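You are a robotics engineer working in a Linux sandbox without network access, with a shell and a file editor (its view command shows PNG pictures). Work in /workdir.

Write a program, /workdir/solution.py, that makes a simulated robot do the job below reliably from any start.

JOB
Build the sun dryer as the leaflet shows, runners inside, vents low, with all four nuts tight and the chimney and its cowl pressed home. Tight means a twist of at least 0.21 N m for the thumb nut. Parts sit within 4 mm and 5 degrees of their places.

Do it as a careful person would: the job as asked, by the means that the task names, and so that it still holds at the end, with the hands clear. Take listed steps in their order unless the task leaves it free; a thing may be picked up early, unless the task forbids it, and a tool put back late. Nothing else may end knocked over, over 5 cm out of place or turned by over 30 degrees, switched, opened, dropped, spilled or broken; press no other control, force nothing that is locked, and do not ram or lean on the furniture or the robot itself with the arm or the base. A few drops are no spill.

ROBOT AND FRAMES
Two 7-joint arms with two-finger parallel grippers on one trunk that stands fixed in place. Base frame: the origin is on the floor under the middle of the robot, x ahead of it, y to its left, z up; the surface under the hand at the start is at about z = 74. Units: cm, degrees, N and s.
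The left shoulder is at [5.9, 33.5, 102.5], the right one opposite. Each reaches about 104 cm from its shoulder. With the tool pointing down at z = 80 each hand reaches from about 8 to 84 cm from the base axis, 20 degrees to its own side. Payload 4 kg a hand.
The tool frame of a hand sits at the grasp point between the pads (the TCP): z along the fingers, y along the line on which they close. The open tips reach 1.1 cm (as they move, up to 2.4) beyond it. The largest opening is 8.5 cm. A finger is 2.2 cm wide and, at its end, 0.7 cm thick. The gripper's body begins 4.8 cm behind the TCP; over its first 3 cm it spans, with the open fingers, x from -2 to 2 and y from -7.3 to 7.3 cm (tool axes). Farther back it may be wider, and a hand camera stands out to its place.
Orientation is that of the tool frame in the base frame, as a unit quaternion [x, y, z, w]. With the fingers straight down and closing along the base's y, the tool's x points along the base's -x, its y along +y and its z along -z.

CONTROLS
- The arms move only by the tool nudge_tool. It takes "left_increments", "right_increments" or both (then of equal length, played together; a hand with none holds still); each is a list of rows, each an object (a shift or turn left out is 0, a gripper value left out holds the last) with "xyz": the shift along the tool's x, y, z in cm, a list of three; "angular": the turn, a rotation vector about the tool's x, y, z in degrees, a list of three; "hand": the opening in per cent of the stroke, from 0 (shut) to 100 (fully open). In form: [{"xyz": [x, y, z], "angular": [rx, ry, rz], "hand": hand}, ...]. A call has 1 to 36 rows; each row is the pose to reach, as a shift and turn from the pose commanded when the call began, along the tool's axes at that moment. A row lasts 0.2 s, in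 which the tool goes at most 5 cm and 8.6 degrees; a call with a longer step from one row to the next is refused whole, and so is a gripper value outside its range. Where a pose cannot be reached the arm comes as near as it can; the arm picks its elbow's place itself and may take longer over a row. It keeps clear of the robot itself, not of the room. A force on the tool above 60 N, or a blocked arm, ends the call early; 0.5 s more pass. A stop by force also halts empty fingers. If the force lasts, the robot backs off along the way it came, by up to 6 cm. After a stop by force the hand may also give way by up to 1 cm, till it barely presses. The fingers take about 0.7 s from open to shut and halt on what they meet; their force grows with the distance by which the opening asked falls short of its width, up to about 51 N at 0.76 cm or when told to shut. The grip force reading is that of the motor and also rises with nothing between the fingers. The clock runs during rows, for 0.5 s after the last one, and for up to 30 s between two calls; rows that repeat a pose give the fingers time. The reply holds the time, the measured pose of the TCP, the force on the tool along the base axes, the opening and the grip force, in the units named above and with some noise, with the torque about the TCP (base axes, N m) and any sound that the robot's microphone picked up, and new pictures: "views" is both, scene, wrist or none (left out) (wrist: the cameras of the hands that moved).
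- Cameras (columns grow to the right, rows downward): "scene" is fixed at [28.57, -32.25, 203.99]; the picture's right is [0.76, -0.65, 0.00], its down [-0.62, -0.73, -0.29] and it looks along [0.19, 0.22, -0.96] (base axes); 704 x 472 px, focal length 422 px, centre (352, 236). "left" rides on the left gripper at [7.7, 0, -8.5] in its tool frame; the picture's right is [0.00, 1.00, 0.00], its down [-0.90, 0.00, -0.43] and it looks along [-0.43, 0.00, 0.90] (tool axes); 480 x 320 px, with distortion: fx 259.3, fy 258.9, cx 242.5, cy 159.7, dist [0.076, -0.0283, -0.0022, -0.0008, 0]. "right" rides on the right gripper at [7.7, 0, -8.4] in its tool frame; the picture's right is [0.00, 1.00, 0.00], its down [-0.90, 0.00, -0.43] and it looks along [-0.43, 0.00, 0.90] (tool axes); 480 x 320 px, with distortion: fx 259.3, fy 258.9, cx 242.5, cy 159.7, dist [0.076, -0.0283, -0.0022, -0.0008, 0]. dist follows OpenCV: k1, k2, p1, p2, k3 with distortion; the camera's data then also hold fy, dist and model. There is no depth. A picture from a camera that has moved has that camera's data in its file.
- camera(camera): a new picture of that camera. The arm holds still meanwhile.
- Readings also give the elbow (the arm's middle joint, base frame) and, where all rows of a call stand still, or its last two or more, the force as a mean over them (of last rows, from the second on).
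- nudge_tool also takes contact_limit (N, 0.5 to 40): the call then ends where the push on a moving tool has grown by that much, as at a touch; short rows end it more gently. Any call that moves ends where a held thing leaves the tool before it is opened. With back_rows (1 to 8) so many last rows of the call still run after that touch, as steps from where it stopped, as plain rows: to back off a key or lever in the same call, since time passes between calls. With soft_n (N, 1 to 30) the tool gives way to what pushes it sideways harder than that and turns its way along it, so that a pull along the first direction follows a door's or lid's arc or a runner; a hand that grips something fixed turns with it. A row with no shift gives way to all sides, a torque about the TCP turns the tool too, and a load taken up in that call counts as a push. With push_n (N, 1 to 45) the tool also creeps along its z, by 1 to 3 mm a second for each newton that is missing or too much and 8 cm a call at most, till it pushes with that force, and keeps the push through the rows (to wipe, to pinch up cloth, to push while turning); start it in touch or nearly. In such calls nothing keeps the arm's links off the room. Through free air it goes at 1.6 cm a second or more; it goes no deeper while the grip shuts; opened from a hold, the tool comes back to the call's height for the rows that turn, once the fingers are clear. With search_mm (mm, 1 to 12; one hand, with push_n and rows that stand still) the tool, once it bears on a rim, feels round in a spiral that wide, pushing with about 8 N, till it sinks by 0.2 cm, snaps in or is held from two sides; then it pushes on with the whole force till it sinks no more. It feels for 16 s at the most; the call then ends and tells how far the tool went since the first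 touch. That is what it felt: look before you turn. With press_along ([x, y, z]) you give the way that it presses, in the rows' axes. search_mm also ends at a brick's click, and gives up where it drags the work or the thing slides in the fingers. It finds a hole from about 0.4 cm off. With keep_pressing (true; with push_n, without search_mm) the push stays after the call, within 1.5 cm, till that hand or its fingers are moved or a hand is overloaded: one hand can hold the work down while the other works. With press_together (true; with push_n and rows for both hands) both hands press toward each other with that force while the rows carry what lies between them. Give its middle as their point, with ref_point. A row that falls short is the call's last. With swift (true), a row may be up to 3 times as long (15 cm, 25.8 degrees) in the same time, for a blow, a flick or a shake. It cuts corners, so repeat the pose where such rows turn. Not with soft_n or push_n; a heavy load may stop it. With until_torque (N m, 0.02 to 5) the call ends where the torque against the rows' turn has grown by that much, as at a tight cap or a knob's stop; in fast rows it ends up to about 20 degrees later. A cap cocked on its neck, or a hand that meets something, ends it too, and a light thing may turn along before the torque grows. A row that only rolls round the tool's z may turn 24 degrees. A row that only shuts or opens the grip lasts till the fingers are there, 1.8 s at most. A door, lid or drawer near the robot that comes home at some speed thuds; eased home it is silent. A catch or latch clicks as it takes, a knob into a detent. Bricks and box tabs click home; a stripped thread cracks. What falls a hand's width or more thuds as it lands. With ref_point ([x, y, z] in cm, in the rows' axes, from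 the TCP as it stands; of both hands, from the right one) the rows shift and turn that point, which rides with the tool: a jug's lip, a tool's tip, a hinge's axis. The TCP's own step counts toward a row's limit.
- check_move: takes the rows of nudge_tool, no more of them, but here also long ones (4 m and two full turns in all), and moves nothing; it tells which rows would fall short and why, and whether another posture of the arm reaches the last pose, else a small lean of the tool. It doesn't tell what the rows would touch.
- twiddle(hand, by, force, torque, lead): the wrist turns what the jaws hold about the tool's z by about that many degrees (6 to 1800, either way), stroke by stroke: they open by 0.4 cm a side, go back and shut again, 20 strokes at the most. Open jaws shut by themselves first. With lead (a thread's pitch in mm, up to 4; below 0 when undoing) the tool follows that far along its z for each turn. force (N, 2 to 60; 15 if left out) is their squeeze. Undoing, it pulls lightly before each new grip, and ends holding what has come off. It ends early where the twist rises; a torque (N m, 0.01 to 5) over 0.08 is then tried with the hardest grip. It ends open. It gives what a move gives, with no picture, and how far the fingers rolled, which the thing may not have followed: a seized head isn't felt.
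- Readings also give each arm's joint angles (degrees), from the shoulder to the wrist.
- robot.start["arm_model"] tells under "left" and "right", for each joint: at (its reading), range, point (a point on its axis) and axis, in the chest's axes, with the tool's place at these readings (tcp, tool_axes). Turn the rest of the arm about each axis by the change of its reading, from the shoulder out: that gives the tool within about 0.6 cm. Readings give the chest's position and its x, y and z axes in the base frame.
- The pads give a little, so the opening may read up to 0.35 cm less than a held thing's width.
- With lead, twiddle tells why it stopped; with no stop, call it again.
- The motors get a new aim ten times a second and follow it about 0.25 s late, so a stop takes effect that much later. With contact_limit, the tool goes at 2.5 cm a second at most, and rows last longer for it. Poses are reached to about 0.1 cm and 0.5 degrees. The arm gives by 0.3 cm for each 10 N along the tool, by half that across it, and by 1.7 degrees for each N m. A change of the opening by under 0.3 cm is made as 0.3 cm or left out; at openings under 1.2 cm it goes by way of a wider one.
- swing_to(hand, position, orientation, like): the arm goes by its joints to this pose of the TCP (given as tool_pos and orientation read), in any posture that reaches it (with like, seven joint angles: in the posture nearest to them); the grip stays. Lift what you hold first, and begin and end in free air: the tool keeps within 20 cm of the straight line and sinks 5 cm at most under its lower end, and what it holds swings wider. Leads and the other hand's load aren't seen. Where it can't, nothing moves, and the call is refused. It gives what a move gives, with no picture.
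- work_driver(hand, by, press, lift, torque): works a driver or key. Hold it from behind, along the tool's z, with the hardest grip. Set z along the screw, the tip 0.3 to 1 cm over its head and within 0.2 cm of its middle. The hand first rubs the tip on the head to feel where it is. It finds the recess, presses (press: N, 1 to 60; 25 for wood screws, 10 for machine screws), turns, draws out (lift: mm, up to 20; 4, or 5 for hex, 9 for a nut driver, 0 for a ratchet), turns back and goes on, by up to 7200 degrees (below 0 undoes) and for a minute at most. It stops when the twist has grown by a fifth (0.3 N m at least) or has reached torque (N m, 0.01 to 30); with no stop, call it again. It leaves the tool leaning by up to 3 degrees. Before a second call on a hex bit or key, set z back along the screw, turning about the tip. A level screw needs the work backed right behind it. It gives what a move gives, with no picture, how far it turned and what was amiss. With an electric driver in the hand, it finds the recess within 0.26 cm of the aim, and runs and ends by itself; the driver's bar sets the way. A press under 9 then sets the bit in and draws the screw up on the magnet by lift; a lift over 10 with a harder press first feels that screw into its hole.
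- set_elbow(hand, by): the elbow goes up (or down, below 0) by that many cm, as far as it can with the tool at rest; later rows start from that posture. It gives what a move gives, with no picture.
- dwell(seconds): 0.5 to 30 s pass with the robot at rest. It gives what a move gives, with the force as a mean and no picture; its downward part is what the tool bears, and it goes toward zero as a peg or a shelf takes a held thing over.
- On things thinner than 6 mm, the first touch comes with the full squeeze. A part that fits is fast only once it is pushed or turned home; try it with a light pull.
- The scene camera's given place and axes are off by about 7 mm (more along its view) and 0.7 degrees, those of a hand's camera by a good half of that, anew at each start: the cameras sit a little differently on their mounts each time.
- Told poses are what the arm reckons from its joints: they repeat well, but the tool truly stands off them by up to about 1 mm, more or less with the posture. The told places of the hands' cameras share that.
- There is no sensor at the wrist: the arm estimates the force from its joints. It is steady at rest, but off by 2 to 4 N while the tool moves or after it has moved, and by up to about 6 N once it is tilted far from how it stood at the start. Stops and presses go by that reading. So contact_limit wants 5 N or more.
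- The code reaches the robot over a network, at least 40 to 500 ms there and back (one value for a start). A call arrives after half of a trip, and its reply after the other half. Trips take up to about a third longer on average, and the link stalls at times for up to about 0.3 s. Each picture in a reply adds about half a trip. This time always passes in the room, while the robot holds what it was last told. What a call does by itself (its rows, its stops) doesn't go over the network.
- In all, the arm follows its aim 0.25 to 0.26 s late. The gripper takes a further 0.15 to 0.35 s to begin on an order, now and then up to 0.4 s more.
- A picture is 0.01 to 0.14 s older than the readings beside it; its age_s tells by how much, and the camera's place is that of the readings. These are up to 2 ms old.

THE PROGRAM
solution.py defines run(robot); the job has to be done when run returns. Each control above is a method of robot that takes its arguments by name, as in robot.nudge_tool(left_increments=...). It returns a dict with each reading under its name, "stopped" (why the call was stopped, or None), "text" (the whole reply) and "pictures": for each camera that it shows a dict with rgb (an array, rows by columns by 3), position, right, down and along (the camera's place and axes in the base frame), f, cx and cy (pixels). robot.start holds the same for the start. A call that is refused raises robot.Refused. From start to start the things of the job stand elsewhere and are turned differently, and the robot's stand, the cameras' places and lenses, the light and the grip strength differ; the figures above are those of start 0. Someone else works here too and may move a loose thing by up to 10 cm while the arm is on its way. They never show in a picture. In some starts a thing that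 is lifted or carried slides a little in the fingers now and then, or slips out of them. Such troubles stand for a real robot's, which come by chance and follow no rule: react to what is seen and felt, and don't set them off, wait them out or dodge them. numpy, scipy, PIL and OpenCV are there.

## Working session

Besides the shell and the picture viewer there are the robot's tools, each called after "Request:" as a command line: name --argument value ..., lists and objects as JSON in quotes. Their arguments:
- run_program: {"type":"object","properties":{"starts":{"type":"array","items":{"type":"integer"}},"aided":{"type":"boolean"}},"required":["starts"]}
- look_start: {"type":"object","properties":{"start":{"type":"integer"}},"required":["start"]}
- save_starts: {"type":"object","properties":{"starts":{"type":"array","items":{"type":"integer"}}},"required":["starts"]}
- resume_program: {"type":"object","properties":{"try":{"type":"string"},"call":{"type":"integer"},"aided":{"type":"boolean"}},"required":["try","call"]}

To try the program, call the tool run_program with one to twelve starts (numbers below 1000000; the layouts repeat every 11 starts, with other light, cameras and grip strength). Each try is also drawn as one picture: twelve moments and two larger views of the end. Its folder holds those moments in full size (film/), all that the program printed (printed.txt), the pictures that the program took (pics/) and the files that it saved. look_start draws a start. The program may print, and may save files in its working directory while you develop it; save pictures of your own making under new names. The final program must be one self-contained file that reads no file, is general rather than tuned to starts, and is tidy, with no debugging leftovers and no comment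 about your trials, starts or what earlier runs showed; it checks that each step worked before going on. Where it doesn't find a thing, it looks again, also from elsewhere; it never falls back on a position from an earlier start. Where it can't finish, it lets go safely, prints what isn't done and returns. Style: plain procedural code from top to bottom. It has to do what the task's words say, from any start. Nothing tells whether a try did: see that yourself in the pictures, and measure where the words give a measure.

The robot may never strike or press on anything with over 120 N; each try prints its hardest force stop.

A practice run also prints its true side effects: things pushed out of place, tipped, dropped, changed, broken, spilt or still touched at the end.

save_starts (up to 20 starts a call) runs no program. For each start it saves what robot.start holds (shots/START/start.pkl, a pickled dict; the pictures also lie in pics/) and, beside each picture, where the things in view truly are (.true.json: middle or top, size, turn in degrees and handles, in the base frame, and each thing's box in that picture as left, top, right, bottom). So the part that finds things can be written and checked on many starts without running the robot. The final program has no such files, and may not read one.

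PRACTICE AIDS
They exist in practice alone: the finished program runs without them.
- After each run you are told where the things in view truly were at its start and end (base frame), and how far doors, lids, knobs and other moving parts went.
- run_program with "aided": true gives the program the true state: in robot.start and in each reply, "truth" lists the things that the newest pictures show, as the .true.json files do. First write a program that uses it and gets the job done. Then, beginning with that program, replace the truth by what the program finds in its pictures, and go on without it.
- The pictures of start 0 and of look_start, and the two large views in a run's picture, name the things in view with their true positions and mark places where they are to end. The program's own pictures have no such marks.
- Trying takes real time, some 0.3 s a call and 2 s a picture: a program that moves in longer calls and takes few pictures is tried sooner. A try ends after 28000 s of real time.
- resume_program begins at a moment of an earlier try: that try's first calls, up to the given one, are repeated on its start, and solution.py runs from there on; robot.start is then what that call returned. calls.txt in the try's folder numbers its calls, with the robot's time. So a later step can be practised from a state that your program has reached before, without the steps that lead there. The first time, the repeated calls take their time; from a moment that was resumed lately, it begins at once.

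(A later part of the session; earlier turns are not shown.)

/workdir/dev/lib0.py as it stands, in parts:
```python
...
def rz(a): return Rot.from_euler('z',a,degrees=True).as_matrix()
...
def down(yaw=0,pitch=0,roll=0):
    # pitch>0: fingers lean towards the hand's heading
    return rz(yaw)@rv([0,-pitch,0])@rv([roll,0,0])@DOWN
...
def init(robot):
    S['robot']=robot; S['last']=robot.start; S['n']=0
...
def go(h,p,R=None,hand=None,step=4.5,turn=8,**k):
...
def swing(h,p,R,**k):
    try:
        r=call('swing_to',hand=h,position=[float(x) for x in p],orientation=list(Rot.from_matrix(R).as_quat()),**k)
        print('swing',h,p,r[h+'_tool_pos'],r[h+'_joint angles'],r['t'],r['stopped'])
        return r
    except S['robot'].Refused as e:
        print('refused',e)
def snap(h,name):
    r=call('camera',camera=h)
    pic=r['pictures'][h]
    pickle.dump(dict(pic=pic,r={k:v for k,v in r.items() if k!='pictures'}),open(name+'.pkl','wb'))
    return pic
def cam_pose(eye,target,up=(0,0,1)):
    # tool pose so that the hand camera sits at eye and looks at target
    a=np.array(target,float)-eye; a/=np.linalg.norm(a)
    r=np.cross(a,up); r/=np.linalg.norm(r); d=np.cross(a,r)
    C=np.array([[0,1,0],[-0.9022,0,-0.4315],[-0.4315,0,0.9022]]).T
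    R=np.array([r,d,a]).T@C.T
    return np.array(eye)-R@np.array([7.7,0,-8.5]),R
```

View /workdir/view/a.png

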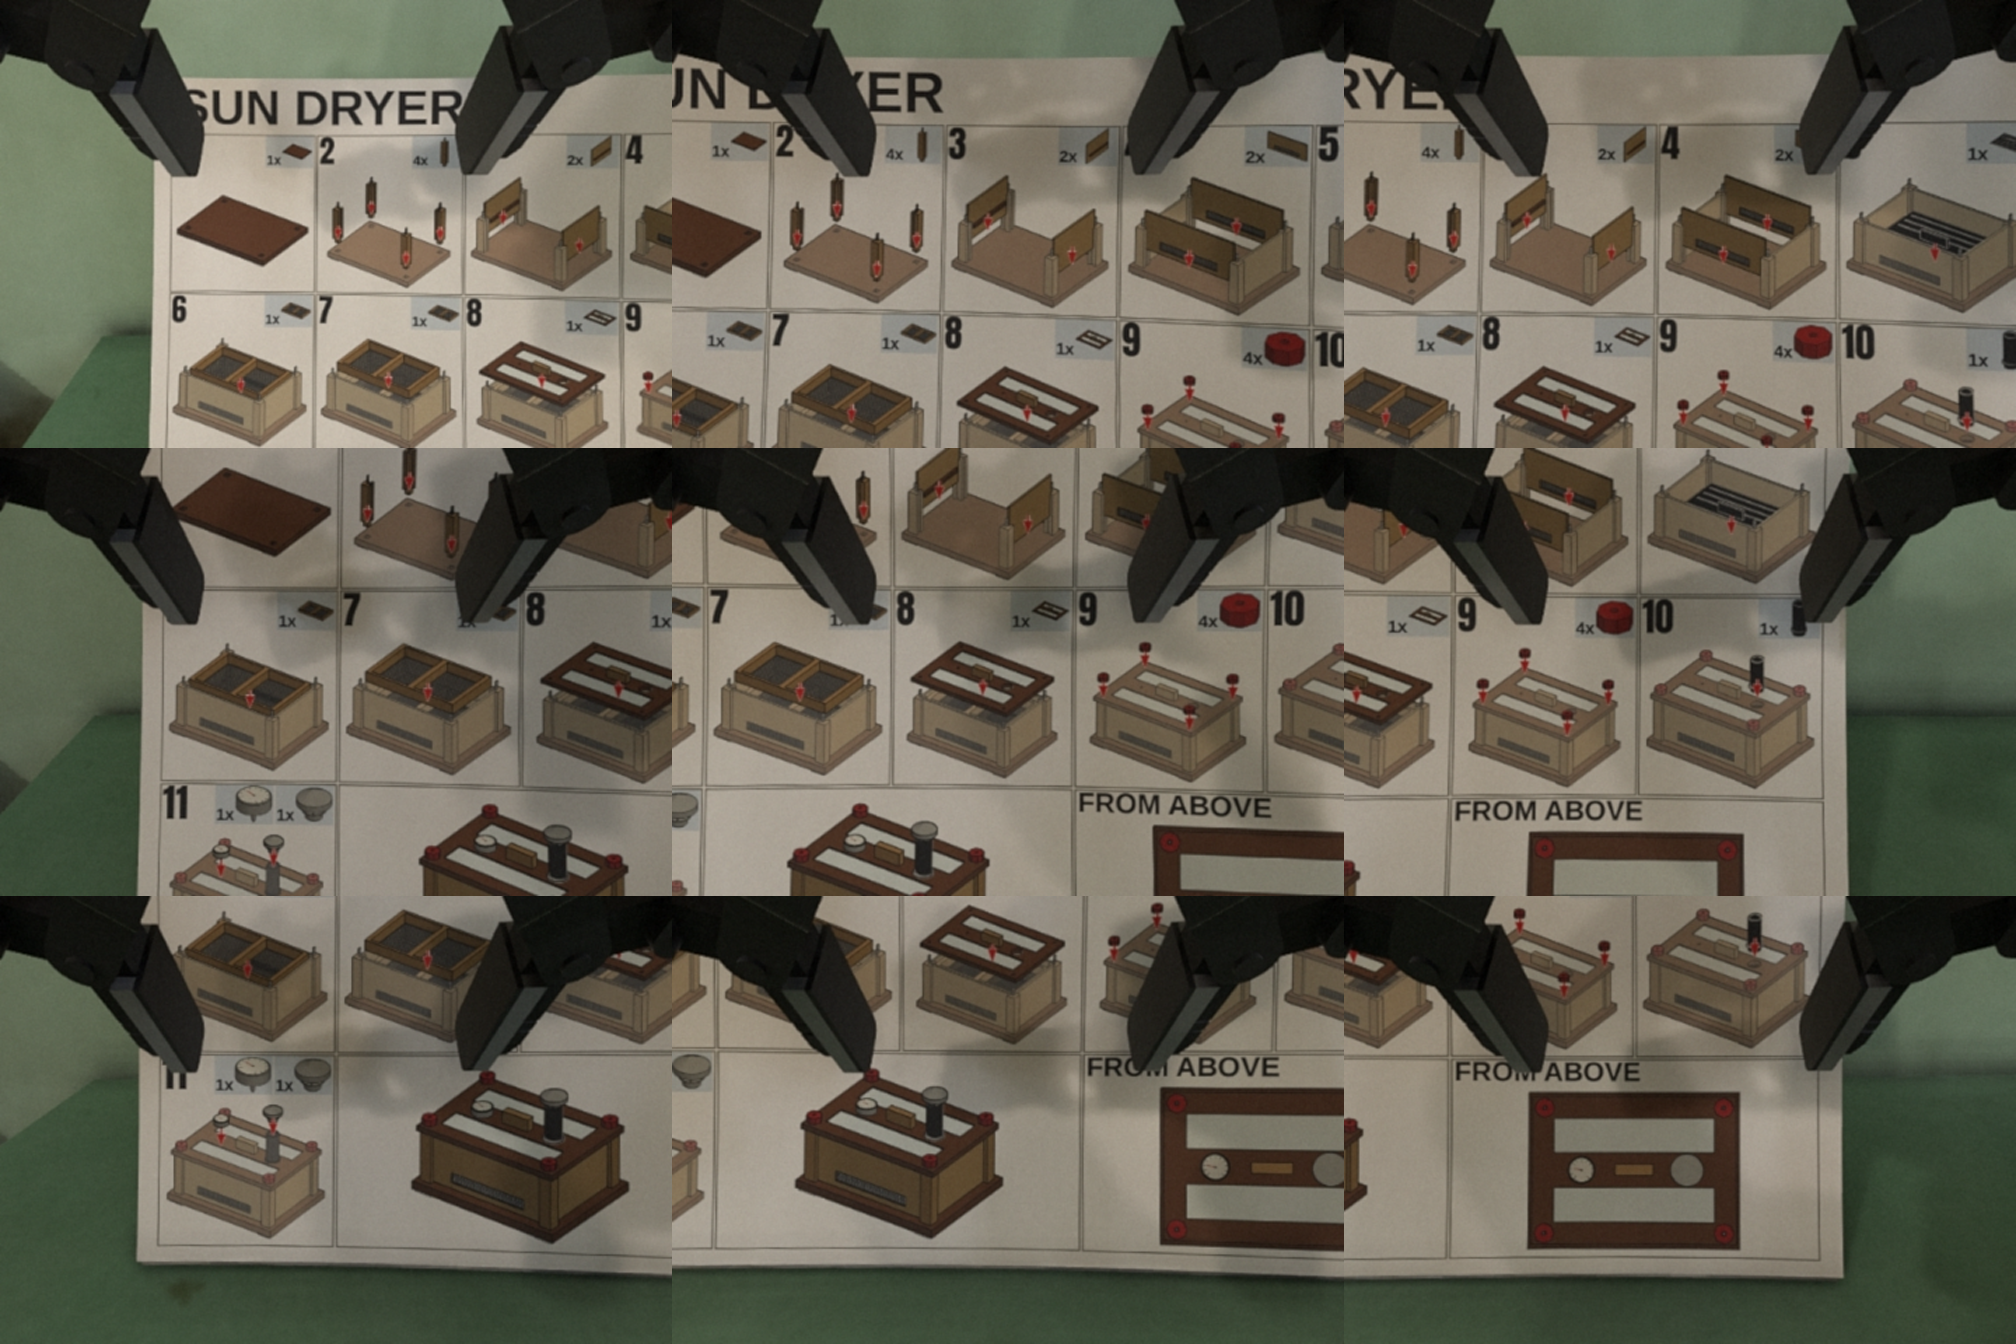

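```bash
cd /workdir; cat >> dev/lib0.py <<'EOF'
def view(h,target,dist,yaw,elev,name,sw=False):
    # camera at dist from target, heading yaw, looking down by elev degrees
    a=rz(yaw)@np.array([np.cos(np.radians(elev)),0,-np.sin(np.radians(elev))])
    up=-(rz(yaw)@np.array([np.sin(np.radians(elev)),0,np.cos(np.radians(elev))]))
    p,R=cam_pose(np.array(target)-a*dist,target,up=up)
    if sw: swing(h,p,R)
    else: go(h,p,R)
    return snap(h,name)
EOF
cat dev/lib0.py > solution.py; cat >> solution.py <<'EOF'

def run(robot):
    init(robot)
    go('left',[50,40,105],down(0))
    h='right'
    view(h,[45.6,-28.5,88],17,0,90,'p0')
    view(h,[55,-28.5,88],18,0,64,'p1')
    view(h,[45.6,-28.5,86],18,0,40,'p2')
    go(h,[45,-35,102],down(45))
    view(h,[48,-28.5,84],20,45,35,'p3')
    view(h,[53,-28.5,83],20,90,30,'p4')
    view(h,[53,-28.5,88],16,90,50,'p5')
    go(h,[55,-35,104],down(90))
    view(h,[72,-14,83],19,90,50,'w0')
    view(h,[70,-14,81],20,70,35,'w1')
    go(h,[65,-20,104],down(45))
    view(h,[72,-8,85],18,0,90,'w2')
    view(h,[67,-8,80],20,0,35,'w3')
    go(h,[50,-15,104],down(0))
    view(h,[42,-19,76],17,0,80,'b0')
    view(h,[31,-20,76],16,0,90,'c0')
    view(h,[31,-20,76],16,0,50,'c1')
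    view(h,[30,-5,77],16,0,50,'c2')
    view(h,[30,-5,77],16,0,90,'c3')
    view(h,[30,-5,77],17,80,35,'c4')
    view(h,[31,-20,76],17,80,35,'c5')
    go(h,[35,-40,100],down(0))
    view(h,[37,-50,76],22,0,90,'s0')
    view(h,[37,-50,76],20,0,45,'s1')
    go(h,[45,-50,105],down(0))
    h='left'
    view(h,[38,41,76],25,0,90,'l0')
    view(h,[38,41,76],22,0,40,'l1')
    view(h,[63,47,76],22,0,90,'h0')
    view(h,[63,47,76],20,0,40,'h1')
    go(h,[40,20,100],down(0))
    view(h,[32,8,76],16,0,90,'t0')
    view(h,[32,8,76],16,0,45,'t1')
    view(h,[32,8,76],17,-25,35,'t2')
    go(h,[40,20,100],down(0))
    view(h,[78.7,17,75],15,0,80,'n0')
    go(h,[60,20,100],down(0))
EOF
```

```text
(no output)
```

Request:
run_program --starts '[8]' --aided true

```text
start 8: the program ran to its end; ended at 75 s after 64 calls; force stops 0; side effects: none; picture: runs/003_start8/film.png
truly, at the start (base frame, cm): dryer base middle [50.9, -6.4, 75.2], turned -87.0 degrees; corner post middle [45.6, -28.5, 82.4], turned -88.0 degrees; corner post middle [50.8, -28.3, 82.4], turned -88.0 degrees; corner post middle [56.0, -28.1, 82.4], turned -88.0 degrees; corner post middle [61.2, -28.0, 82.4], turned -88.0 degrees; end wall middle [67.1, -8.0, 80.3], turned 90.0 degrees; vented wall middle [74.5, -8.1, 80.3], turned -90.0 degrees; end wall middle [70.5, -8.1, 80.3], turned 90.0 degrees; vented wall middle [77.9, -8.1, 80.3], turned -90.0 degrees; heat plate middle [63.3, 47.3, 75.4], turned 88.0 degrees; drying screen middle [36.7, -49.5, 75.4], turned -81.0 degrees; drying screen middle [64.5, -53.4, 75.4], turned -49.0 degrees; glazed lid middle [38.3, 41.3, 75.9], turned -86.0 degrees; thermometer middle [33.1, 7.1, 75.2], turned 97.0 degrees; thumb nut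 middle [32.5, 10.8, 74.8], turned -112.0 degrees; thumb nut middle [78.7, 17.0, 74.8], turned 74.0 degrees
truly, at the end (base frame, cm): dryer base middle [50.9, -6.4, 75.2], turned -87.0 degrees; corner post middle [45.6, -28.5, 82.4], turned -88.0 degrees; corner post middle [50.8, -28.3, 82.4], turned -88.0 degrees; corner post middle [56.0, -28.1, 82.4], turned -88.0 degrees; corner post middle [61.2, -28.0, 82.4], turned -88.0 degrees; end wall middle [67.1, -8.0, 80.3], turned 90.0 degrees; vented wall middle [74.5, -8.1, 80.3], turned -90.0 degrees; end wall middle [70.5, -8.1, 80.3], turned 90.0 degrees; vented wall middle [77.9, -8.1, 80.3], turned -90.0 degrees; heat plate middle [63.3, 47.3, 75.4], turned 88.0 degrees; drying screen middle [36.7, -49.5, 75.4], turned -81.0 degrees; drying screen middle [64.5, -53.4, 75.4], turned -49.0 degrees; glazed lid middle [38.3, 41.3, 75.9], turned -86.0 degrees; thermometer middle [33.1, 7.1, 75.2], turned 97.0 degrees; thumb nut middle [32.5, 10.8, 74.8], turned -112.0 degrees; thumb nut middle [78.7, 17.0, 74.8], turned 74.0 degrees
-15.6, 53.1, -94.2, 76.2, 54.6, 101.5, 114.5] 24.3
go right [ 44.2 -19.   82.5] err [-0.19  0.03 -0.05] 0.39 None [-21.4, 73.0, -84.2, 95.0, 58.4, 88.4, 109.4] 26.1
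go right [ 34.3 -20.   81. ] err [-0.02 -0.06  0.02] 0.35 None [-24.5, 75.6, -84.2, 106.7, 52.6, 85.3, 102.8] 27.4
go right [ 30.3 -20.   81.9] err [0.14 0.09 0.03] 0.22 None [-13.8, 54.0, -85.7, 145.2, 83.1, 67.6, 49.7] 29.3
go right [29.3 -5.  82.9] err [-0.06 -0.03 -0.01] 0.46 None [12.6, 55.5, -79.2, 125.9, 76.8, 72.4, 46.5] 31.0
go right [33.3 -5.  82. ] err [ 0.07 -0.03  0.09] 0.74 None [-3.5, 78.2, -86.5, 94.4, 52.7, 85.7, 92.4] 32.8
go right [29.5 -8.  83.1] err [-0.09  0.08 -0.  ] 0.79 None [-20.0, 80.7, -101.9, 144.0, 97.1, 69.7, 130.8] 36.0
go right [ 30.5 -23.   82.1] err [-0.62 11.34  0.76] 0.5 None [-32.1, 62.7, -86.1, 145.1, 97.4, 42.0, 138.0] 38.8
go right [ 35. -40. 100.] err [ 0.01  0.06 -0.02] 0.5 None [-77.1, 41.1, -104.5, 111.9, 39.5, 82.3, 142.4] 41.9
go right [ 40.3 -50.   87. ] err [-0.05 -0.13 -0.01] 0.52 None [-54.9, 62.2, -72.1, 89.3, 49.7, 97.9, 154.4] 43.3
go right [ 32.9 -50.   84.7] err [-0.01  0.02  0.05] 0.44 None [-99.3, 57.4, -91.9, 139.8, 81.0, 51.5, 136.4] 45.2
go right [ 45. -50. 105.] err [ 0.03 -0.08 -0.13] 0.53 None [-68.3, 46.5, -93.4, 84.4, 46.3, 96.4, 160.0] 47.2
go left [41.3 41.  90. ] err [-0.06 -0.07  0.07] 0.19 None [-33.9, 42.1, -41.2, 91.0, 24.1, 83.6, 165.7] 48.6
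go left [31.7 41.  85.6] err [1.37 0.16 0.67] 7.31 None [-78.0, 19.2, -64.4, 144.5, 50.6, 15.6, 149.8] 51.6
go left [66.3 47.  87. ] err [-2.78 -0.5   0.01] 3.89 None [-21.4, 77.4, -76.1, 25.9, 70.3, 116.9, 175.4] 55.6
go left [58.2 47.  84.3] err [-0.02 -0.02 -0.07] 0.23 None [-62.7, 73.8, -89.5, 108.7, 93.5, 67.9, 130.1] 57.9
go left [ 40.  20. 100.] err [-0.12  0.06  0.11] 0.11 None [-31.9, 48.1, -100.0, 102.2, 47.2, 89.1, 106.1] 60.4
go left [35.3  8.  81. ] err [-0.03 -0.02 -0.02] 0.26 None [-6.5, 73.4, -78.2, 94.3, 48.2, 81.3, 100.7] 62.4
go left [30.8  8.  81.9] err [-0.01  0.01  0.07] 0.28 None [16.6, 42.8, -62.3, 132.9, 81.1, 55.8, 42.4] 64.4
go left [29.2  9.3 82.1] err [ 0.51 -0.39 -0.06] 7.1 None [12.2, 63.3, -85.9, 144.8, 95.6, 85.5, 40.6] 66.8
go left [ 40.  20. 100.] err [-0.09  0.06 -0.01] 0.34 None [-27.5, 59.1, -110.6, 102.2, 54.6, 100.6, 96.2] 68.8
go left [81.2 17.  79.5] err [-10.34   0.88   5.29] 4.66 None [11.2, 80.6, -76.3, 3.6, 72.8, 109.0, 164.4] 72.2
go left [ 60.  20. 100.] err [-0.06  0.1   0.01] 0.2 None [-15.5, 58.0, -84.4, 63.3, 59.0, 99.4, 131.3] 74.6
```

```bash
cd /workdir; cat > dev/mont.py <<'EOF'
import cv2,numpy as np,pickle,sys
# mont.py out dir cols scale names...
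out,dr,cols,sc=sys.argv[1],sys.argv[2],int(sys.argv[3]),float(sys.argv[4])
def L(k):
    if k.endswith('.png'): im=cv2.imread(f'{dr}/{k}')
    else: im=pickle.load(open(f'{dr}/{k}.pkl','rb'))['pic']['rgb'][:,:,::-1]
    if im.shape[0]==320: im=im[::-1,::-1]
    im=cv2.resize(im,(int(480*sc),int(320*sc)),interpolation=cv2.INTER_CUBIC)
    im=(255*(im/255.)**0.8).astype(np.uint8)
    cv2.putText(im,k,(5,18),0,0.6,(0,255,255),2); return im
ims=[L(k) for k in sys.argv[5:]]
while len(ims)%cols: ims.append(ims[0]*0)
cv2.imwrite(out,np.vstack([np.hstack(ims[i:i+cols]) for i in range(0,len(ims),cols)]))
EOF
python3 dev/mont.py view/a.png runs/003_start8 2 2 p0 p2 p3 p4; python3 dev/mont.py view/b.png runs/003_start8 2 2 w0 w1 w2 w3;python3 dev/mont.py view/c.png runs/003_start8 2 2 c0 c1 c2 c4; python3 dev/mont.py view/d.png runs/003_start8 2 2 s0 s1 l0 l1;  python3 dev/mont.py view/e.png runs/003_start8 2 2 h1 t0 t1 t2
```

```text
(no output)
```

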